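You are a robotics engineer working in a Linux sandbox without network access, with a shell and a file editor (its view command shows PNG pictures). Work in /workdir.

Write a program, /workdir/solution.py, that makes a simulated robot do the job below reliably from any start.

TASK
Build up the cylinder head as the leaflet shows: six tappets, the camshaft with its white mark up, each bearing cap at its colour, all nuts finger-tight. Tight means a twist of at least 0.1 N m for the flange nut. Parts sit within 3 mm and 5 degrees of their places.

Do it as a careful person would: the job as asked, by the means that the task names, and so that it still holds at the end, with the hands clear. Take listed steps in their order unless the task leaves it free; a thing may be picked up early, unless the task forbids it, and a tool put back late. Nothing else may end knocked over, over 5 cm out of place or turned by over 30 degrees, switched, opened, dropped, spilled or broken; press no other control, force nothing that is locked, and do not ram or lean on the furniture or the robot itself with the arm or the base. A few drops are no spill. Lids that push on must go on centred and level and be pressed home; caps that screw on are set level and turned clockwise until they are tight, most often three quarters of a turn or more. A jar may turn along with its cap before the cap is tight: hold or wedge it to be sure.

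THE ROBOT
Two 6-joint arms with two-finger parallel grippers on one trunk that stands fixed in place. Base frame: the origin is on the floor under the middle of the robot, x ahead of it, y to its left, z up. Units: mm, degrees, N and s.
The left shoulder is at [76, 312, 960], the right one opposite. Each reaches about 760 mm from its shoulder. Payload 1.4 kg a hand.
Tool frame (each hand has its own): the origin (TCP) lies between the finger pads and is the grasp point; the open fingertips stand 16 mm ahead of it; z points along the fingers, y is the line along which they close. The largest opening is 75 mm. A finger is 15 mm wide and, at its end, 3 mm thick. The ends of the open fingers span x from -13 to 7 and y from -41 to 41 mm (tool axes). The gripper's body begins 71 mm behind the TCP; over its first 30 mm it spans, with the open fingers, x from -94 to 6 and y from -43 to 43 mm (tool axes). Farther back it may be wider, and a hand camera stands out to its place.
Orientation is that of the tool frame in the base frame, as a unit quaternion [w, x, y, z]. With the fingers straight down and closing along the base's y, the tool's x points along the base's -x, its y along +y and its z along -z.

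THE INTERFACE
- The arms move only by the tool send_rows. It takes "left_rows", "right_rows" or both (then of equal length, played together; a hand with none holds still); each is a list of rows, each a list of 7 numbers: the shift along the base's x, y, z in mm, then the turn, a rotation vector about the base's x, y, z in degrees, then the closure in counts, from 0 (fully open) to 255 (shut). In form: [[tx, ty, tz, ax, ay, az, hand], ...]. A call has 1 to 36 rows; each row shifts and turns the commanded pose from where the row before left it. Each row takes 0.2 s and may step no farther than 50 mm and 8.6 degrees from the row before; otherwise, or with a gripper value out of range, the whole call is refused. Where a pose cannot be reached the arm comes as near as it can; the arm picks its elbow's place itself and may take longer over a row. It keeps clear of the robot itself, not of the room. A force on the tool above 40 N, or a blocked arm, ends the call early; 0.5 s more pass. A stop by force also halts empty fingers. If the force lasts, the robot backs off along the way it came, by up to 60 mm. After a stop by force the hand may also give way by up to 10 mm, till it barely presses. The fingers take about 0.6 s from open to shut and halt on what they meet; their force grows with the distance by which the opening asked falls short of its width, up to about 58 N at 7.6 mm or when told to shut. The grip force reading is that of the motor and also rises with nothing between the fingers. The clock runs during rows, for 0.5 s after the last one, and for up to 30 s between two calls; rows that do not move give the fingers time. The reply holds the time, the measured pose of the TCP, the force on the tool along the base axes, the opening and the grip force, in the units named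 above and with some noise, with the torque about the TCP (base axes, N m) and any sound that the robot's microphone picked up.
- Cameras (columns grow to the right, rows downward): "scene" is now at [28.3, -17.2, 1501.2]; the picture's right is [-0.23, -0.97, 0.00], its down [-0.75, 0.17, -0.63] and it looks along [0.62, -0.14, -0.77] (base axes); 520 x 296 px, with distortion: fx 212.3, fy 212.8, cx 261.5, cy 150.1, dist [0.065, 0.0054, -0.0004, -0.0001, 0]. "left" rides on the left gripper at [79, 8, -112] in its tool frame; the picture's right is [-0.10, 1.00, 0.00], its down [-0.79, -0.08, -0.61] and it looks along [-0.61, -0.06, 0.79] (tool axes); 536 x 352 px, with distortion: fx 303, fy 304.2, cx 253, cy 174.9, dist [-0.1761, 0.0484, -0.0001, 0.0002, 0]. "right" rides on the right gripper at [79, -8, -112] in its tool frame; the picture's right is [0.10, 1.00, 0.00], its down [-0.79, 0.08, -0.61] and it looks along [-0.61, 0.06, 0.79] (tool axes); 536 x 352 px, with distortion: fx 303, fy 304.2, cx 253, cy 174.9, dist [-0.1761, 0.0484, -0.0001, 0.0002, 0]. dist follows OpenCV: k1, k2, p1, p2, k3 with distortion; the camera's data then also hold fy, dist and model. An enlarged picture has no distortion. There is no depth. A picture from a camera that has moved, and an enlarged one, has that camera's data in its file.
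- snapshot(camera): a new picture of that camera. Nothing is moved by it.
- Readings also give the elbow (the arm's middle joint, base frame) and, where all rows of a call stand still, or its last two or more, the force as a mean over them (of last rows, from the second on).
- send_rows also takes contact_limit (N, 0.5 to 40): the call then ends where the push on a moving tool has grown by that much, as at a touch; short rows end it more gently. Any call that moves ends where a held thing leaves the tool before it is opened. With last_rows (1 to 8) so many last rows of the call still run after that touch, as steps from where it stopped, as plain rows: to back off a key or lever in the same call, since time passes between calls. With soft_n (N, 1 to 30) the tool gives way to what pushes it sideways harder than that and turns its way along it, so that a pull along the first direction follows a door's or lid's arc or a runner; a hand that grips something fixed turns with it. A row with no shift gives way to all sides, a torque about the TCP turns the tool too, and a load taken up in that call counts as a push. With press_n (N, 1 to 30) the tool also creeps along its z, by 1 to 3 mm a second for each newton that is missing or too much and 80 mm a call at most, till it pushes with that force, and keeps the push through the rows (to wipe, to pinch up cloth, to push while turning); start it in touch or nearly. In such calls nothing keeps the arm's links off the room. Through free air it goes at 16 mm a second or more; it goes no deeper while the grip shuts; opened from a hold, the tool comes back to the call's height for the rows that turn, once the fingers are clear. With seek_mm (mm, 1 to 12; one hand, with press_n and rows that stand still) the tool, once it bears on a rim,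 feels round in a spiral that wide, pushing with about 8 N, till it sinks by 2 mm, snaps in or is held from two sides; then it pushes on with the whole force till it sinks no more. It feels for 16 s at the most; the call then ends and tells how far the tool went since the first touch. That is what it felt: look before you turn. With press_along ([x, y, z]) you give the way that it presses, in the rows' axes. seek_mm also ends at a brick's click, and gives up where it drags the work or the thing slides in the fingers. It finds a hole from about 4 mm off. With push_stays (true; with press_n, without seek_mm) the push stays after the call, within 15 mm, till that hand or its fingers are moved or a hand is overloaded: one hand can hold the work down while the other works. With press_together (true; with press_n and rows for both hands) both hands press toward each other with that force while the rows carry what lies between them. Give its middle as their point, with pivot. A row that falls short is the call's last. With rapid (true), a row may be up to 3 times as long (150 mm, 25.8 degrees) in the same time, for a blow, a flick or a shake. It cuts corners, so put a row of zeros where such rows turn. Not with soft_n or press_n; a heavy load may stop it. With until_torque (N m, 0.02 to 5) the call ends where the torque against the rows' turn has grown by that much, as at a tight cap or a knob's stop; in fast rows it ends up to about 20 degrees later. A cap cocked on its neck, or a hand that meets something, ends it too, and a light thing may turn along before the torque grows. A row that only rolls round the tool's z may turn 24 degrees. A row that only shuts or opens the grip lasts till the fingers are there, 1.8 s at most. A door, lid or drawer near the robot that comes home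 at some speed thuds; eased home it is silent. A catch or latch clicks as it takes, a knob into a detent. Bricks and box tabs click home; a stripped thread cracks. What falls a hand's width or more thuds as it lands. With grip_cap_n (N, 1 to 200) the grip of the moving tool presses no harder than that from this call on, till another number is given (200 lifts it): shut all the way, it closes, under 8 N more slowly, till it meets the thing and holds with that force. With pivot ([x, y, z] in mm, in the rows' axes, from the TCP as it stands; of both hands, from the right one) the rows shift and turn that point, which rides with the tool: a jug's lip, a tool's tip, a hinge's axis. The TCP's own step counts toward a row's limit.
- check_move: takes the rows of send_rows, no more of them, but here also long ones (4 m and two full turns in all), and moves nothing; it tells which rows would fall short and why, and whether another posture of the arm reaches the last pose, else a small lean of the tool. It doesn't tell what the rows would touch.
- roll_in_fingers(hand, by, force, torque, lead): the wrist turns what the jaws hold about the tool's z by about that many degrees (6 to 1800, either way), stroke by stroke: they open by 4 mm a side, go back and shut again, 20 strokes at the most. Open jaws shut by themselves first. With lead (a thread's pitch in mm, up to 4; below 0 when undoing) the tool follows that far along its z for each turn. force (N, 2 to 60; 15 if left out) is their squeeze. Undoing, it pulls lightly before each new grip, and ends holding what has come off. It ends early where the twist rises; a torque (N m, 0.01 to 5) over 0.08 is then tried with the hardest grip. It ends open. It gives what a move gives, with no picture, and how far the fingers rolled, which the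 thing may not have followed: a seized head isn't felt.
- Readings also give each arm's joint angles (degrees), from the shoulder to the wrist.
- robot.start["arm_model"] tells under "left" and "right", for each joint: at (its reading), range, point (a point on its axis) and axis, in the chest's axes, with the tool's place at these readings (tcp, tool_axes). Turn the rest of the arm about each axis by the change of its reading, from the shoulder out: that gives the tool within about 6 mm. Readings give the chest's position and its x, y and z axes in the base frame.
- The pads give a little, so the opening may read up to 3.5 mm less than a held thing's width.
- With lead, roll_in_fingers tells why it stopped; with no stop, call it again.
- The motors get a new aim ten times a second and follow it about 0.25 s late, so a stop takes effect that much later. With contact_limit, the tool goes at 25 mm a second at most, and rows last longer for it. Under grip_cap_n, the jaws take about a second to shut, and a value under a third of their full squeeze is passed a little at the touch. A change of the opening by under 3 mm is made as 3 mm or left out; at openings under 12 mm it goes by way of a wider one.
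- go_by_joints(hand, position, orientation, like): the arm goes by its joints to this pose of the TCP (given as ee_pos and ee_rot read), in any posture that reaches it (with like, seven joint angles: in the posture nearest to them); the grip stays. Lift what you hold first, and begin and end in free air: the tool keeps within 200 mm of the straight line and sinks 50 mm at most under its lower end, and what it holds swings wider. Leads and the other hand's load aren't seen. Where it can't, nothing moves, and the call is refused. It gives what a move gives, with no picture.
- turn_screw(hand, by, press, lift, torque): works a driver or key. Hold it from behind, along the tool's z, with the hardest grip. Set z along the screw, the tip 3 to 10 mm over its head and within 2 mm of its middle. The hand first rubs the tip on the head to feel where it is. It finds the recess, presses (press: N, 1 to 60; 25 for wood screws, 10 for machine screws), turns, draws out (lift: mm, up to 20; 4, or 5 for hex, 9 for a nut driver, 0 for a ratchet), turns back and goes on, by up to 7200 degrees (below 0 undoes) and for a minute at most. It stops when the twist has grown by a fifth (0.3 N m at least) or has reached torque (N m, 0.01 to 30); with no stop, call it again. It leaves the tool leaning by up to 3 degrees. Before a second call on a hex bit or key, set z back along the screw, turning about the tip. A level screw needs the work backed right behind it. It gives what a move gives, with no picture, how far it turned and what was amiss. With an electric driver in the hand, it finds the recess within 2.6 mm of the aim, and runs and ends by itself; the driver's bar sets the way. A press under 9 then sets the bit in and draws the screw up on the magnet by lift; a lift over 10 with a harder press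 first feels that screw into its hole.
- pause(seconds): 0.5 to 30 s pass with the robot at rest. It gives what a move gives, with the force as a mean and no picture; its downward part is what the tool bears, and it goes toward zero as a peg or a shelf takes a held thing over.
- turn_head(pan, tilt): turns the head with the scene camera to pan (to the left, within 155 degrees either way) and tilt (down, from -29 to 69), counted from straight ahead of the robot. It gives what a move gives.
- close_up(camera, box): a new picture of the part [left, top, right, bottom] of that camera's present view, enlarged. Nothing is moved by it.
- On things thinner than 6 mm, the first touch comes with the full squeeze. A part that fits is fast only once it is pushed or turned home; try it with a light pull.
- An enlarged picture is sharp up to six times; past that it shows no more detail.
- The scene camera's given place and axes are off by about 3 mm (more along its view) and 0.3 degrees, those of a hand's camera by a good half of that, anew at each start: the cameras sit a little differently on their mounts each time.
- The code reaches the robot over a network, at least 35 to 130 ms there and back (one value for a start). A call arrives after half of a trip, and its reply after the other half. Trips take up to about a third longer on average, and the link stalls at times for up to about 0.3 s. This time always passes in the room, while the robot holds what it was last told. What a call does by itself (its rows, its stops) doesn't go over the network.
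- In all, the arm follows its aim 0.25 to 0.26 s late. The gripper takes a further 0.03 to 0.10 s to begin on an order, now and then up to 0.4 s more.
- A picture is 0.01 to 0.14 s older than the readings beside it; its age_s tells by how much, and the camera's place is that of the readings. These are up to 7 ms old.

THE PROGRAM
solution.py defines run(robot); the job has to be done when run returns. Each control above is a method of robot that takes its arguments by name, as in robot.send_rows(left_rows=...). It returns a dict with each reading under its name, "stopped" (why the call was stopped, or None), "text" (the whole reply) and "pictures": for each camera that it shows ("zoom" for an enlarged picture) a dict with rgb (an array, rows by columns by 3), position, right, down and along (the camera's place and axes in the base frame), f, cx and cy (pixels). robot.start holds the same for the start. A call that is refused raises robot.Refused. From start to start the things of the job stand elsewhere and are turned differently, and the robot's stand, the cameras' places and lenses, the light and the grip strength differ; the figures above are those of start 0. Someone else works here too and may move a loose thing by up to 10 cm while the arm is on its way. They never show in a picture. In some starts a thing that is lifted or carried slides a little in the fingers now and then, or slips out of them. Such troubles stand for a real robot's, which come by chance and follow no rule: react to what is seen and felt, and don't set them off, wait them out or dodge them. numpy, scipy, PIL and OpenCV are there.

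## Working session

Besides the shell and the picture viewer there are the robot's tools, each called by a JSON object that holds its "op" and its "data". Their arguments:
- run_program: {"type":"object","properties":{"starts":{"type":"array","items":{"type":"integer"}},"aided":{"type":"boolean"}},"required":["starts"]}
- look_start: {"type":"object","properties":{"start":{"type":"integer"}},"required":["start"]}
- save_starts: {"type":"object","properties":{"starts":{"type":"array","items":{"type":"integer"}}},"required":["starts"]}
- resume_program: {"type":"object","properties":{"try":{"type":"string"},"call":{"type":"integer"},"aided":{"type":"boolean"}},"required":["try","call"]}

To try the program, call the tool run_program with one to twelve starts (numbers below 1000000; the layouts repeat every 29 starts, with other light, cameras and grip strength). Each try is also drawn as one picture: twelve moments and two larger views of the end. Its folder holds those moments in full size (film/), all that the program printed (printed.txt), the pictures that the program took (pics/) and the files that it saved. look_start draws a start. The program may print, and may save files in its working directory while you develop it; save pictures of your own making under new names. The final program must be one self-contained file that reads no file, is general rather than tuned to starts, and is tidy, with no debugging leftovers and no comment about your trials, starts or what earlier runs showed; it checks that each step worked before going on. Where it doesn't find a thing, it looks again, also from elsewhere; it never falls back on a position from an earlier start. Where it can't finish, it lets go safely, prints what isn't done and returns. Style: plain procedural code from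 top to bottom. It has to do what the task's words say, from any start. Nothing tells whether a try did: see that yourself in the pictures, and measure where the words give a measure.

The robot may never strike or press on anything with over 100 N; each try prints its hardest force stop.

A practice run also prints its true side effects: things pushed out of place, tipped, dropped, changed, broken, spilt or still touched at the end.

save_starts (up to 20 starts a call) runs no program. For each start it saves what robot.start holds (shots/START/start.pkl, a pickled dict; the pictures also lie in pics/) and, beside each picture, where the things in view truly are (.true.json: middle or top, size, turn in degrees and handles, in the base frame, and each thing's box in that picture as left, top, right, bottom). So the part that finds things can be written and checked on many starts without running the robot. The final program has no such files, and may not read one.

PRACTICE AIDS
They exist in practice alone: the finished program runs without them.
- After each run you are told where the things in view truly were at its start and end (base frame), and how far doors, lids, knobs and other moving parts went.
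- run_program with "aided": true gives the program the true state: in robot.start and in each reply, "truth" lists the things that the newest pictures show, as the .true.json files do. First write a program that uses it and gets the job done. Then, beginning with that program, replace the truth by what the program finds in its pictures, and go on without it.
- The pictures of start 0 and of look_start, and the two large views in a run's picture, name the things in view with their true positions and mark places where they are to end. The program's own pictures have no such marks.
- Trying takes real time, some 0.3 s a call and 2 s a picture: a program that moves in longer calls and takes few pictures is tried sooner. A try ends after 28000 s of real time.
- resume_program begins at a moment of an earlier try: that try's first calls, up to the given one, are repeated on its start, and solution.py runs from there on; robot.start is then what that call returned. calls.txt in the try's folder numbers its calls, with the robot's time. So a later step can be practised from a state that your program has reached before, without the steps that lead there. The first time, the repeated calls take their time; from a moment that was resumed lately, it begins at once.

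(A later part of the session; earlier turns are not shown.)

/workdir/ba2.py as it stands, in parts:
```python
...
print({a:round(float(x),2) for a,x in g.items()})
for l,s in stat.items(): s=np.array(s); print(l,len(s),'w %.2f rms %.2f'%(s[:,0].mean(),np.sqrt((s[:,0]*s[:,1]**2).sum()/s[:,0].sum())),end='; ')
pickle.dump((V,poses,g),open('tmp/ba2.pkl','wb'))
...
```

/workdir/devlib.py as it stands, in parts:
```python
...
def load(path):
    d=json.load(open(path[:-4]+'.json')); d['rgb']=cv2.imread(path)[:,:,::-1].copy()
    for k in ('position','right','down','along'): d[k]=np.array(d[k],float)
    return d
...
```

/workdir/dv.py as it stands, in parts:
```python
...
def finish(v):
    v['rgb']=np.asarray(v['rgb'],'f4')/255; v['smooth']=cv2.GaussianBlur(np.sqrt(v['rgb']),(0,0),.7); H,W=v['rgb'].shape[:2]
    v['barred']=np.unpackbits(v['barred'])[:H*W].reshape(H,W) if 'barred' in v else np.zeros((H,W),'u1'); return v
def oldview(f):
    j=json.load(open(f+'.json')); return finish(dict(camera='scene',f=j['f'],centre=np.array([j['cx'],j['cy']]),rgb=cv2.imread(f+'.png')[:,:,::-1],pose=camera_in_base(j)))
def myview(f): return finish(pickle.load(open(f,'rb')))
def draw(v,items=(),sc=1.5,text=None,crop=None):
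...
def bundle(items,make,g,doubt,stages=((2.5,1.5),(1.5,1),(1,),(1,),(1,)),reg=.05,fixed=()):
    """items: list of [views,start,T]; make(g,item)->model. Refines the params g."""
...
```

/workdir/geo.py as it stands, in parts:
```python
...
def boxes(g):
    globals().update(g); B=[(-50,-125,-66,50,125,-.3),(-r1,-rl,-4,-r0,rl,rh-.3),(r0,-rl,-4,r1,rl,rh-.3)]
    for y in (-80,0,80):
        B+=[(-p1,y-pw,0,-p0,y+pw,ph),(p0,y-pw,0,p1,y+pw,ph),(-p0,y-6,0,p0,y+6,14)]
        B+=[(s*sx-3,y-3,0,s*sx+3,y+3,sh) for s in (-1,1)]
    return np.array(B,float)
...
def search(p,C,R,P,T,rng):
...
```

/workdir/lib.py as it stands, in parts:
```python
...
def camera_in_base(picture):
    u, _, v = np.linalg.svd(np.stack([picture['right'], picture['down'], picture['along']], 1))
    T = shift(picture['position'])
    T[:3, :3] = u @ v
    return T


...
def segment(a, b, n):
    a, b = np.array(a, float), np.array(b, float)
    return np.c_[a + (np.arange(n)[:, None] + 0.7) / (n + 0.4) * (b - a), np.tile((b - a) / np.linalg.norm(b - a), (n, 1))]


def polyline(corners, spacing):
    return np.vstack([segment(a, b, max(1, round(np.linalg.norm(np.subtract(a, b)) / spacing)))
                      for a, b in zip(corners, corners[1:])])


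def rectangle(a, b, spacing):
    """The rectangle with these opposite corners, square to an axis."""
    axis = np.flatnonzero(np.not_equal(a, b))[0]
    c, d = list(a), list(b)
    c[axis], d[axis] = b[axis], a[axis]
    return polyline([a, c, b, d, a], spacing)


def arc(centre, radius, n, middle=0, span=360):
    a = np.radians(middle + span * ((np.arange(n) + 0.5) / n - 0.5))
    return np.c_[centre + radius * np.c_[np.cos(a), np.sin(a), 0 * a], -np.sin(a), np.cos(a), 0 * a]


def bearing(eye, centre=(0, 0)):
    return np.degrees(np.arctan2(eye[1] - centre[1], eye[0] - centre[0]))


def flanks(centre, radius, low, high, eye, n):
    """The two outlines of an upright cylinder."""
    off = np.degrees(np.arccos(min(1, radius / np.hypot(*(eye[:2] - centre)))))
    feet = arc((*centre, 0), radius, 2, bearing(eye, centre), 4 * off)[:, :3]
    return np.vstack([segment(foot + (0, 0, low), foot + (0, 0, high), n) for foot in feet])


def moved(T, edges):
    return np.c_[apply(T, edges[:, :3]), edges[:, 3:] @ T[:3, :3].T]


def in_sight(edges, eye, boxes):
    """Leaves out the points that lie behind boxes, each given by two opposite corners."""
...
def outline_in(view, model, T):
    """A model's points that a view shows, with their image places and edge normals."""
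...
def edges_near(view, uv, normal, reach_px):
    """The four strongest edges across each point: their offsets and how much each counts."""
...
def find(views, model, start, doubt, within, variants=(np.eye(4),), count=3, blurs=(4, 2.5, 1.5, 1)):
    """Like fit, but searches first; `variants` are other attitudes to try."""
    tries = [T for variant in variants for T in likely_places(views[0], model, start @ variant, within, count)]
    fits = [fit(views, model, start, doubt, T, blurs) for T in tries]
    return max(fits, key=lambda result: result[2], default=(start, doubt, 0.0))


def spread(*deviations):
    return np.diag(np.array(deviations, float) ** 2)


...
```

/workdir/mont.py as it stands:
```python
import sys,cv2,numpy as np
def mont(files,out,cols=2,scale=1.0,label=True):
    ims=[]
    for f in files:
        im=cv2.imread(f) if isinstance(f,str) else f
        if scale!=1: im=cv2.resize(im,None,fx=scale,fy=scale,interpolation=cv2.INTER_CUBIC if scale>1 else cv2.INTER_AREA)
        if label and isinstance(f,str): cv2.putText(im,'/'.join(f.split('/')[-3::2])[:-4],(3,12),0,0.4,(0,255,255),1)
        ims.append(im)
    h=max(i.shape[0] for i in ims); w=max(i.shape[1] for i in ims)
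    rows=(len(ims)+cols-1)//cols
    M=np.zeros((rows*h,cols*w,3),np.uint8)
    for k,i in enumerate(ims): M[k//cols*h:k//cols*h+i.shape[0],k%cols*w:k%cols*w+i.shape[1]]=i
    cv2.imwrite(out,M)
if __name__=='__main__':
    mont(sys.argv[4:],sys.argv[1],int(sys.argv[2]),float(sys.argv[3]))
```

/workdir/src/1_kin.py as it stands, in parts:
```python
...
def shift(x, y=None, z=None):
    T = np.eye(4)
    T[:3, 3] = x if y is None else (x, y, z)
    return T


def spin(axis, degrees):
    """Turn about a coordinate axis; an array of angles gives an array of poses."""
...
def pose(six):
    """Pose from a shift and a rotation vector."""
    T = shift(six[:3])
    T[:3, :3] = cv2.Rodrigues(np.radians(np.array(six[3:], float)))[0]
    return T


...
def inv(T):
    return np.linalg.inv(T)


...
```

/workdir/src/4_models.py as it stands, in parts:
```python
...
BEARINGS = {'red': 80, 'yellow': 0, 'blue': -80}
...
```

View /workdir/tmp/m.png

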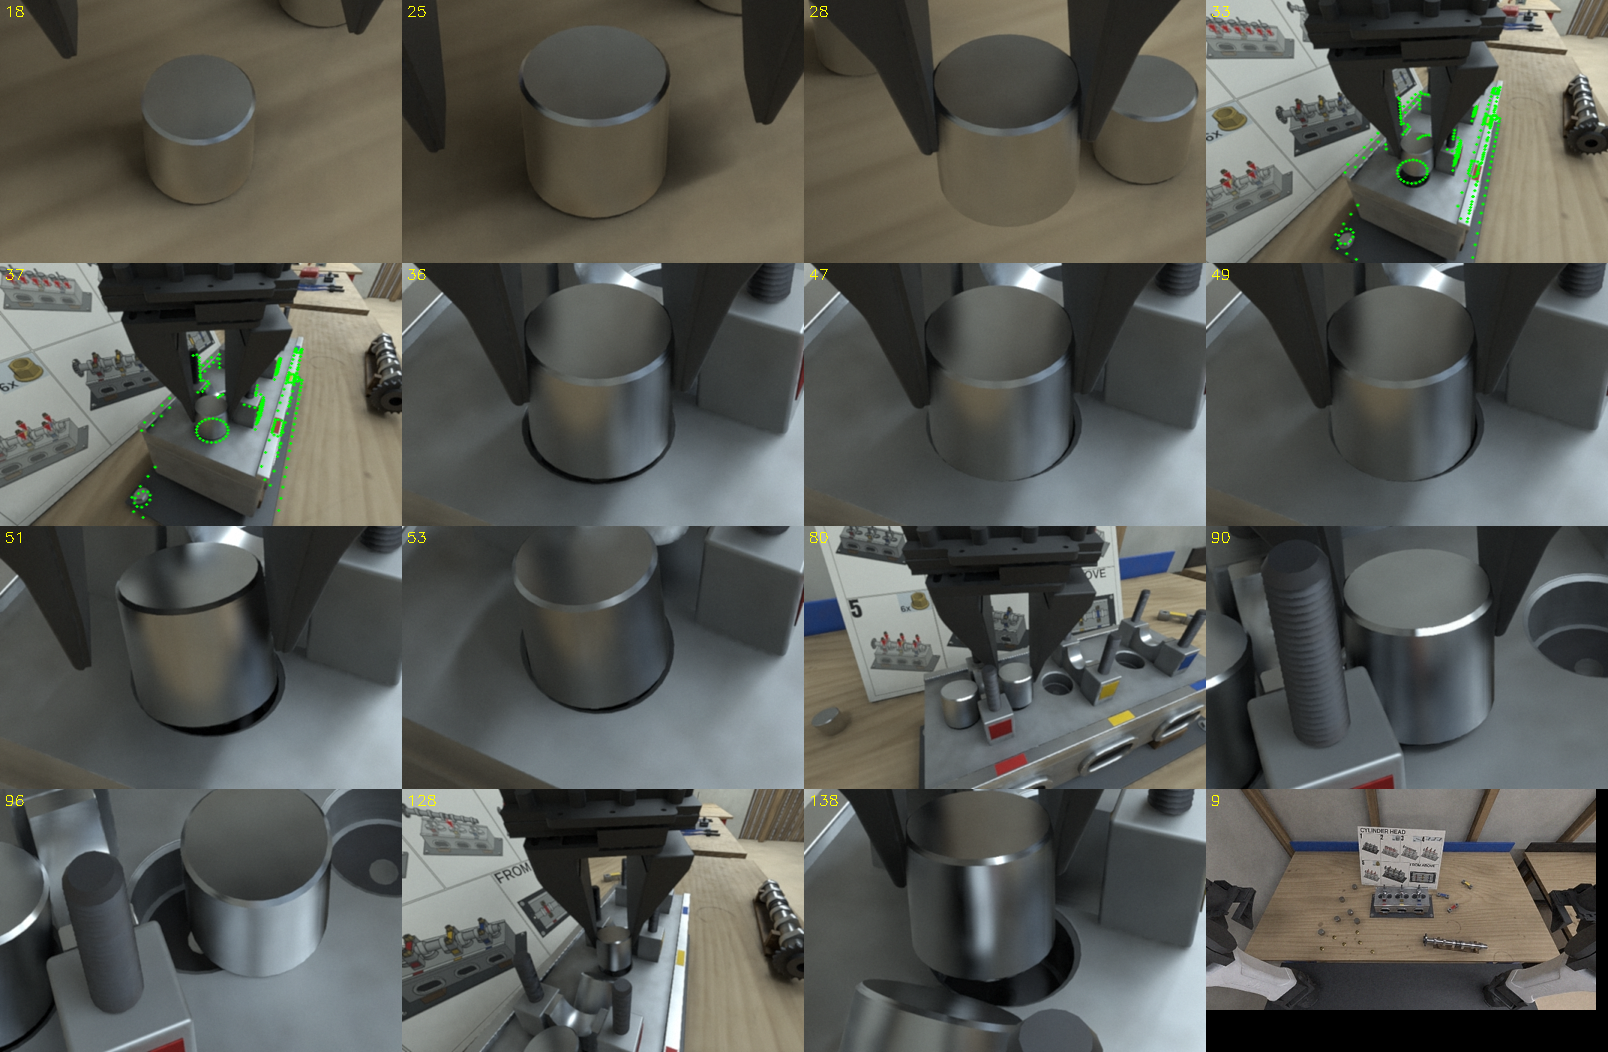

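```bash
cd /workdir
cat > tmp/a.py <<'E'
from dv import *
import re,ast
L={int(l.split()[0]):l for l in open('runs/009_start2/log.txt')}
M=np.array([78.95,7.74,-112.19,-28.46,-31.36,91.78])
for n in sorted(L):
    if 'close_up' in L[n] and "'left'" in L[n] and 'left_rows' in L[n-1]:
        j=json.load(open('runs/009_start2/pics/%03d_zoom.json'%n)); T=camera_in_base(j)@inv(pose(M))
        p=np.array(ast.literal_eval(re.search(r'\((\[.*?\])',L[n-1]).group(1))); print(n,L[n-1].split('{')[1].split('}')[0],T[:3,3]-p,end=' | ' if n%2 else '\n')
E
./py tmp/a.py; python3 - <<'E' | cut -c1-200
import pickle,numpy as np
L=pickle.load(open('/workdir/runs/008_start5/log.pkl','rb')); print(len(L)); print(L[5][3]['text'])
E
```

```text
Traceback (most recent call last):
  File "/workdir/tmp/a.py", line 3, in <module>
    L={int(l.split()[0]):l for l in open('runs/009_start2/log.txt')}
       ~~~^^^^^^^^^^^^^^
ValueError: invalid literal for int() with base 10: '[6]'
186
time: 12.4
left_ee_pos: [495.2, 105.1, 932.1]
left_ee_rot: [0.25, 0.17, 0.952, -0.047]
left_wrist_force: [-4.8, 3.3, -0.8]
left_torque: [-0.02, 0.02, -0.06]
left_finger_gap: 75.1
left_grip_force: 0.1
left_joint angles: [24.4, 28.6, 0.0, 81.7, 40.3, 91.8, 3.6]
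left_elbow: [193.1, 239.0, 1191.9]
right_ee_pos: [226.5, -497.1, 1019.8]
right_ee_rot: [-0.006, 0.002, 1.0, 0.002]
right_wrist_force: [-0.3, 2.4, -0.7]
right_torque: [0.01, 0.07, -0.02]
right_finger_gap: 75.1
right_grip_force: 0.1
right_joint angles: [-43.0, 4.7, 0.0, 90.7, 85.2, 90.3, -42.8]
right_elbow: [90.2, -328.0, 1222.9]
left joints allow a turn about the tool's z of: [120.0, -110.0]
chest position: [-0.1, -0.0, 959.9]
chest axes: [[1.0, 0.0, 0.0], [0.0, 1.0, 0.0], [0.0, 0.0, 1.0]]
head pan, tilt: [2.4, 56.8]
```

```bash
cd /workdir; sed -i "s/for l in open('runs\/009_start2\/log.txt')}/for l in open('runs\/009_start2\/log.txt') if l[0]!='['}/" tmp/a.py; ./py tmp/a.py; grep -v close_up runs/009_start2/log.txt | sed -n '62,90p' | cut -c1-150
```

```text
Traceback (most recent call last):
  File "/workdir/tmp/a.py", line 7, in <module>
    j=json.load(open('runs/009_start2/pics/%03d_zoom.json'%n)); T=camera_in_base(j)@inv(pose(M))
                ~~~~^^^^^^^^^^^^^^^^^^^^^^^^^^^^^^^^^^^^^^^^^
FileNotFoundError: [Errno 2] No such file or directory: 'runs/009_start2/pics/011_zoom.json'
[62] gap 24.8
63 send_rows {'left_rows': 3} t 56.5 ([389.8, 212.7, 821.8], [0.1, 0.4, -1.8], [-0.04, -0.01, -0.03], 24.8, 20.8) []
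[64] held [ 0.77  0.11  0.13 -0.09 -0.39  0.  ] 0.5430990715861206 [10.11  0.04 27.68]
65 send_rows {'left_rows': 6} t 58.4 ([386.8, 215.0, 944.2], [0.0, -0.3, -2.1], [0.0, -0.07, 0.0], 24.8, 20.2) []
66 send_rows {'left_rows': 5} t 60.0 ([478.0, 65.1, 928.7], [-5.6, 3.2, -2.7], [0.01, -0.02, -0.08], 24.8, 20.7) []
67 send_rows {'left_rows': 3} t 61.1 ([475.8, 64.4, 884.8], [1.1, -0.6, 10.3], [0.08, 0.06, -0.02], 24.8, 21.0) []
[69] sight 0.53 [ 0.23  1.78  1.2   0.03 -0.14  0.08]
70 send_rows {'left_rows': 2} t 62.4 ([475.6, 62.5, 883.4], [-0.5, 0.3, 16.9], [0.18, 0.05, 0.13], 24.6, 26.3) []
71 send_rows {'left_rows': 1} t 63.1 ([483.2, 51.7, 868.5], [-3.0, 1.3, 2.9], [0.13, -0.01, 0.02], 24.8, 26.1) []
72 send_rows {'left_rows': 1} t 63.9 ([486.0, 52.2, 860.2], [3.9, -3.8, 6.8], [0.01, -0.04, -0.02], 24.8, 26.6) []
73 send_rows {'left_rows': 1} t 64.7 ([476.0, 56.6, 862.5], [-2.2, 0.3, -1.5], [0.06, -0.06, -0.07], 24.8, 26.2) []
74 send_rows {'left_rows': 1} t 65.5 ([483.1, 53.9, 862.1], [-6.6, 3.4, -1.3], [-0.04, 0.09, 0.02], 24.8, 26.2) []
75 send_rows {'left_rows': 1} t 66.3 ([477.9, 55.8, 861.0], [-3.2, 1.5, -0.7], [0.05, -0.05, 0.0], 24.8, 25.9) []
76 send_rows {'left_rows': 1} t 67.1 ([477.2, 56.5, 861.7], [-2.3, 1.3, -2.5], [-0.07, 0.01, -0.03], 24.8, 26.5) []
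77 send_rows {'left_rows': 1} t 68.0 ([482.1, 53.3, 861.5], [-4.0, 2.6, 0.1], [0.01, 0.02, 0.02], 24.8, 26.3) []
78 send_rows {'left_rows': 1} t 68.8 ([478.6, 55.2, 861.2], [-1.3, 0.2, 0.2], [-0.01, -0.03, -0.05], 24.8, 26.2) []
[78] settle [ 0.08  1.24  1.31 -1.11 -0.53  0.75]
[80] sight 0.54 [-0.25 -0.58 -0.08 -0.06  0.03 -0.07]
81 send_rows {'left_rows': 1} t 69.8 ([478.8, 55.9, 861.0], [-5.2, 1.6, -0.4], [0.04, -0.04, -0.01], 24.8, 26.3) []
82 send_rows {'left_rows': 1} t 70.6 ([478.9, 55.9, 861.0], [-4.6, 1.8, 0.5], [-0.03, -0.02, -0.02], 24.8, 26.8) []
83 send_rows {'left_rows': 1} t 71.3 ([478.9, 56.0, 860.9], [-3.1, 0.2, 0.2], [0.0, -0.03, -0.01], 24.8, 26.4) []
84 send_rows {'left_rows': 1} t 72.1 ([478.9, 55.9, 860.9], [-3.3, 2.4, -0.5], [-0.03, -0.05, 0.01], 24.8, 26.0) []
85 send_rows {'left_rows': 1} t 72.9 ([478.9, 56.0, 860.8], [-4.4, 0.9, 0.6], [0.01, -0.02, 0.0], 24.8, 26.3) []
86 send_rows {'left_rows': 1} t 73.7 ([478.6, 56.1, 862.0], [2.5, -1.2, -0.9], [-0.08, -0.05, -0.05], 24.8, 25.8) []
87 send_rows {'left_rows': 1} t 74.4 ([478.5, 56.3, 861.0], [-3.4, 1.6, -1.2], [-0.02, -0.02, -0.04], 24.8, 26.1) []
88 send_rows {'left_rows': 1} t 75.2 ([478.5, 55.5, 862.1], [5.1, -3.4, 0.5], [0.03, -0.02, 0.04], 24.8, 26.2) []
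[88] settle [ 0.53  1.66  0.48 -0.84 -0.71  0.44]
89 send_rows {'left_rows': 1} t 76.1 ([477.3, 55.4, 857.8], [-5.2, 3.8, 6.3], [-0.07, -0.02, 0.04], 24.8, 26.4) []
[89] push [-1.87 58.27 -1.75  1.03  1.21  4.28] [-5.2  3.8  6.3] [-0.    3.31 -0.12  0.27  0.46  0.05]
```

```bash
cd /workdir; cat > tmp/a.py <<'E'
from dv import *
V=pickle.load(open('tmp/ba2.pkl','rb'))[0]
ims=[V[i][k]['rgb'][::-1,::-1,::-1].copy() for i,k in ((1,1),(3,2),(4,1),(6,2),(12,1),(17,2))]
mont(ims,'tmp/m.png',3,1)
E
./py tmp/a.py
```

```text
(no output)
```

View /workdir/tmp/m.png

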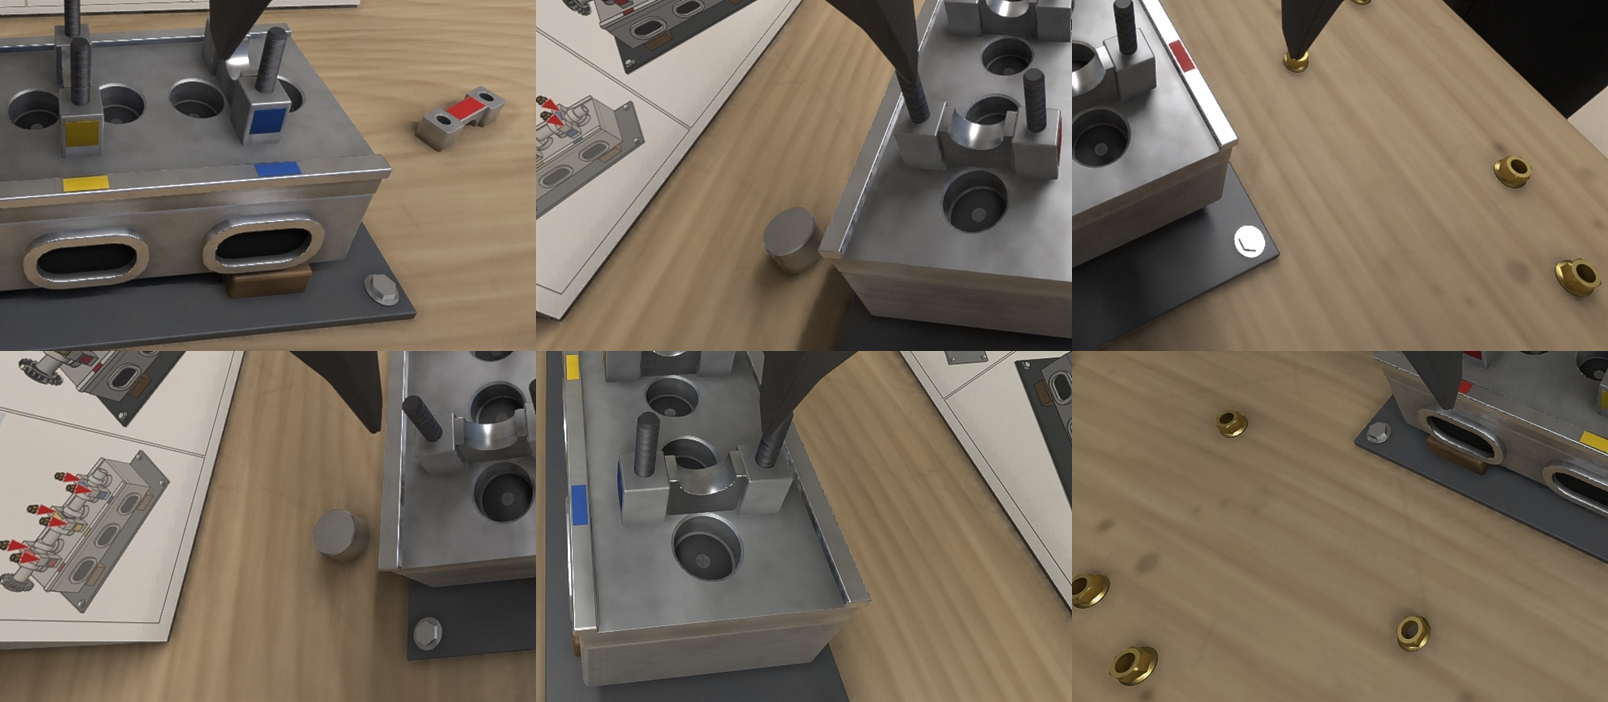

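```bash
cd /workdir; cat > ba3.py <<'E'
from dv import *
V,poses,_=pickle.load(open('tmp/ba2.pkl','rb'))
items=[]
for vs,(c,r) in zip(V,poses):
    P=shift(c); P[:3,:3]=r; views=[]
    for p in vs:
        v=finish(dict(camera=p['cam'],f=p['f'],centre=np.array([p['cx'],p['cy']]),rgb=p['rgb'],pose=P)); v['barred']=p['mask']; views.append(v)
    items.append([views,np.eye(4),np.eye(4)])
for n in (11,13,15): items.append([[myview('runs/009_start2/my/%04d.pkl'%n)],np.eye(4),None]); it=items[-1]; it[2]=it[1]=find(it[0],head_model,np.eye(4),spread(9,9,9,2,2,2),30)[0]
H=pickle.load(open('tmp/heads.pkl','rb'))
for s in range(12): items.append([[oldview(f'runs/005_start{s}/pics/004_zoom')],H[s],H[s]])
del V
g=dict(m0=45.85,m1=52.6,mw=9.06,mz=4.67,cx=33.3,cw=6.93,c0=9.2,c1=23.2,sr=3.9,sx=24,st=55.8,srt=3.5,p0=15,p1=33,pw=8.8,ph=26.1,rb=13.2,rbz=-1,rc=14.2,ox=55.7,oz=-39.85,ow=9.5,orr=12.75,od=3.4,px=69.65,py=159.5,pz=-82.5,pt=5.8,bx=57.9,by=147.8,br=7.83,r0=45.4,r1=53.7,rl=127.9,rh=4.67,ey=125,ex=50,ez=-66,dy=125,pv=33,pvw=8.8,pb=33,pbw=9)
def groups(g,eye):
    G={}; add=lambda k,e:G.setdefault(k,[]).append(e); globals().update(g); boxes=[(-50,-124,-66,50,124,-1.5)]
    for y in BEARINGS.values():
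        add('mark',rectangle((-m1,y-mw,mz),(-m0,y+mw,mz),2.9)); add('square',rectangle((-cx,y-cw,c0),(-cx,y+cw,c1),2.4)); boxes.append((-15,y-6,0,15,y+6,14))
        for s in (-1,1):
            add('stud',flanks((s*sx,y),sr,28,54,eye,8)); add('studtop',arc((s*sx,y,st),srt,6,bearing(eye,(s*24,y))+180,160))
            add('post',rectangle((s*p0,y-pw,ph),(s*p1,y+pw,ph),4.3)); b=bearing(eye,(0,y+20*s))
            add('borefar',arc((0,y+20*s,rbz),rb,12,b+180,170)); add('chamfar',arc((0,y+20*s,0),rc,12,b+180,170)); add('chamnear',arc((0,y+20*s,0),rc,12,b,170))
            for t in (-1,1): add('postv',segment((s*pv,y+t*pvw,1),(s*pv,y+t*pvw,25),5)); add('postvi',segment((s*p0,y+t*pvw,1),(s*p0,y+t*pvw,25),5))
            add('postb',polyline([(s*15,y-pbw,0),(s*pb,y-pbw,0),(s*pb,y+pbw,0),(s*15,y+pbw,0)],4.3))
            boxes+=[(s*15,y-8.8,0,s*33,y+8.8,26),(s*24-3,y-3,0,s*24+3,y+3,55)]
        port=[arc((0,ow*s,0),orr,6,90*s,175) for s in (-1,1)]+[segment((orr*s,-ow*s,0),(orr*s,ow*s,0),5) for s in (-1,1)]
        port=moved(shift(-ox,y,oz)@spin(1,90),np.vstack(port)); port[:,0]+=od*((np.cross(port[:,3:],(1,0,0))*(eye-port[:,:3])).sum(1)*SG>0); add('port',port)
    plate=rectangle((-px,-py,pz),(px,py,pz),13); plate[:,2]-=pt*((np.cross(plate[:,3:],(0,0,1))*(eye-plate[:,:3])).sum(1)>0); add('plate',plate)
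    for s in (-1,1):
        for t in (-1,1): add('bolt',arc((bx*s,by*t,pz+1),br,10)); add('corner',segment((ex*s,ey*t,-62),(ex*s,ey*t,-12),6))
        add('railin',segment((r0*s,-125,rh),(r0*s,125,rh),20)); add('railout',segment((r1*s,-125,rh),(r1*s,125,rh),20)); add('railend',segment((46,rl*s,rh),(53,rl*s,rh),2)); add('railend',segment((-46,rl*s,rh),(-53,rl*s,rh),2))
        add('deckend',segment((-44,dy*s,0),(44,dy*s,0),10)); add('bottom',segment((-48,ey*s,ez),(48,ey*s,ez),10)); boxes.append((45.4*s,-127.9,-4,53.7*s,127.9,4.4))
    return {k:in_sight(np.vstack(e),eye,boxes) for k,e in G.items()}
SG=1
def report():
    st={}
    for it in items:
        for v in it[0]:
            eye=(inv(it[2])@v['pose'])[:3,3]
            for k,E in groups(g,eye).items():
                pts,uv,n=outline_in(v,lambda e:E,it[2])
                if len(pts)==0: continue
                off,w=edges_near(v,uv,n,3); vo=w*np.exp(-.5*off**2); r=off[np.arange(len(off)),vo.argmax(1)]*np.linalg.norm(pts-eye,axis=1)/v['f']
                if v['camera']!='scene': st.setdefault(k,[]).append(np.c_[vo.max(1),r])
    for k,s in st.items(): s=np.vstack(s); print(k,len(s),'w %.2f rms %.2f'%(s[:,0].mean(),np.sqrt((s[:,0]*s[:,1]**2).sum()/s[:,0].sum())),end='; ' if k not in('postv','bolt') else '\n')
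    print()
if __name__=='__main__':
    for SG in (1,-1): report()
E
./py ba3.py
```

```text
mark 1549 w 0.69 rms 0.38; square 2041 w 0.68 rms 0.34; stud 2400 w 0.76 rms 0.27; studtop 768 w 0.53 rms 0.46; post 2414 w 0.54 rms 0.43; borefar 1999 w 0.55 rms 0.49; chamfar 2007 w 0.37 rms 0.90; chamnear 1516 w 0.35 rms 0.87; postv 1372 w 0.49 rms 0.46
postvi 1319 w 0.47 rms 0.45; postb 1225 w 0.29 rms 0.76; port 1361 w 0.51 rms 0.66; plate 1045 w 0.62 rms 0.42; bolt 634 w 0.70 rms 0.43
corner 414 w 0.10 rms 1.14; railin 1127 w 0.56 rms 0.51; railout 1148 w 0.62 rms 0.42; railend 213 w 0.56 rms 0.36; deckend 516 w 0.02 rms 1.73; bottom 254 w 0.11 rms 1.13; 
mark 1549 w 0.69 rms 0.38; square 2041 w 0.68 rms 0.34; stud 2400 w 0.76 rms 0.27; studtop 768 w 0.53 rms 0.46; post 2414 w 0.54 rms 0.43; borefar 1999 w 0.55 rms 0.49; chamfar 2007 w 0.37 rms 0.90; chamnear 1516 w 0.35 rms 0.87; postv 1372 w 0.49 rms 0.46
postvi 1319 w 0.47 rms 0.45; postb 1225 w 0.29 rms 0.76; port 1382 w 0.69 rms 0.48; plate 1045 w 0.62 rms 0.42; bolt 634 w 0.70 rms 0.43
corner 414 w 0.10 rms 1.14; railin 1127 w 0.56 rms 0.51; railout 1148 w 0.62 rms 0.42; railend 213 w 0.56 rms 0.36; deckend 516 w 0.02 rms 1.73; bottom 254 w 0.11 rms 1.13; 
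```

```bash
cd /workdir; sed -i 's/^SG=1/SG=-1/; s/ey=125,ex=50,ez=-66,dy=125/ey=127,ex=50,ez=-66,dy=128/; s/rb=13.2,rbz=-1,rc=14.2/rb=13.2,rbz=-.7,rc=13.8/' ba3.py; python3 - <<'E'
s=open('/workdir/ba3.py').read()
s=s.replace("    for SG in (1,-1): report()","""    make=lambda g,it:(lambda eye:np.vstack(list(groups(g,eye).values())))
    g=bundle(items,make,g,spread(20,20,20,5,5,5),stages=((3,),(2,),(1.5,),(1,),(1,),(1,)),fixed=('sx',)); report(); pickle.dump((g,[it[2] for it in items]),open('tmp/ba3.pkl','wb'))
    print(' '.join('%s=%.2f'%k for k in list(g.items())[:22])); print(' '.join('%s=%.2f'%k for k in list(g.items())[22:]))
    mont([draw(items[i][0][k],[(make(g,0),items[i][2])],3,crop=None)[y:y+520,x:x+800] for i,k,x,y in ((3,2,808,60),(12,1,30,100))],'tmp/m.png',2)""")
open('/workdir/ba3.py','w').write(s)
E
time ./py ba3.py
```

```text
{'m0': 45.99, 'm1': 52.64, 'mw': 9.05, 'mz': 4.87, 'cx': 33.33, 'cw': 6.92, 'c0': 9.27, 'c1': 23.43, 'sr': 3.89, 'sx': 24.0, 'st': 57.25, 'srt': 2.85, 'p0': 15.22, 'p1': 33.04, 'pw': 8.93, 'ph': 25.89, 'rb': 13.18, 'rbz': -0.07, 'rc': 13.18, 'ox': 55.74, 'oz':
mark 1548 w 0.69 rms 0.38; square 2042 w 0.68 rms 0.34; stud 2396 w 0.77 rms 0.28; studtop 749 w 0.71 rms 0.30; post 2419 w 0.55 rms 0.41; borefar 2019 w 0.75 rms 0.32; chamfar 2020 w 0.75 rms 0.33; chamnear 1530 w 0.73 rms 0.33; postv 1363 w 0.50 rms 0.46
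postvi 1305 w 0.49 rms 0.41; postb 886 w 0.44 rms 0.46; port 1381 w 0.69 rms 0.48; plate 1045 w 0.61 rms 0.44; bolt 635 w 0.71 rms 0.44
corner 415 w 0.56 rms 0.42; railin 1127 w 0.57 rms 0.49; railout 1146 w 0.61 rms 0.41; railend 213 w 0.57 rms 0.35; deckend 520 w 0.51 rms 0.50; bottom 262 w 0.62 rms 0.32; 
m0=45.99 m1=52.64 mw=9.05 mz=4.87 cx=33.33 cw=6.92 c0=9.27 c1=23.43 sr=3.89 sx=24.00 st=57.25 srt=2.85 p0=15.22 p1=33.04 pw=8.93 ph=25.89 rb=13.18 rbz=-0.07 rc=13.18 ox=55.74 oz=-40.11 ow=9.22
orr=13.01 od=3.45 px=69.74 py=159.56 pz=-82.30 pt=5.69 bx=57.90 by=147.81 br=7.81 r0=45.34 r1=53.83 rl=127.90 rh=4.53 ey=127.74 ex=50.64 ez=-62.70 dy=127.98 pv=32.88 pvw=8.54 pb=31.79 pbw=8.11
real	2m58.378s
user	3m16.440s
sys	0m0.555s
```

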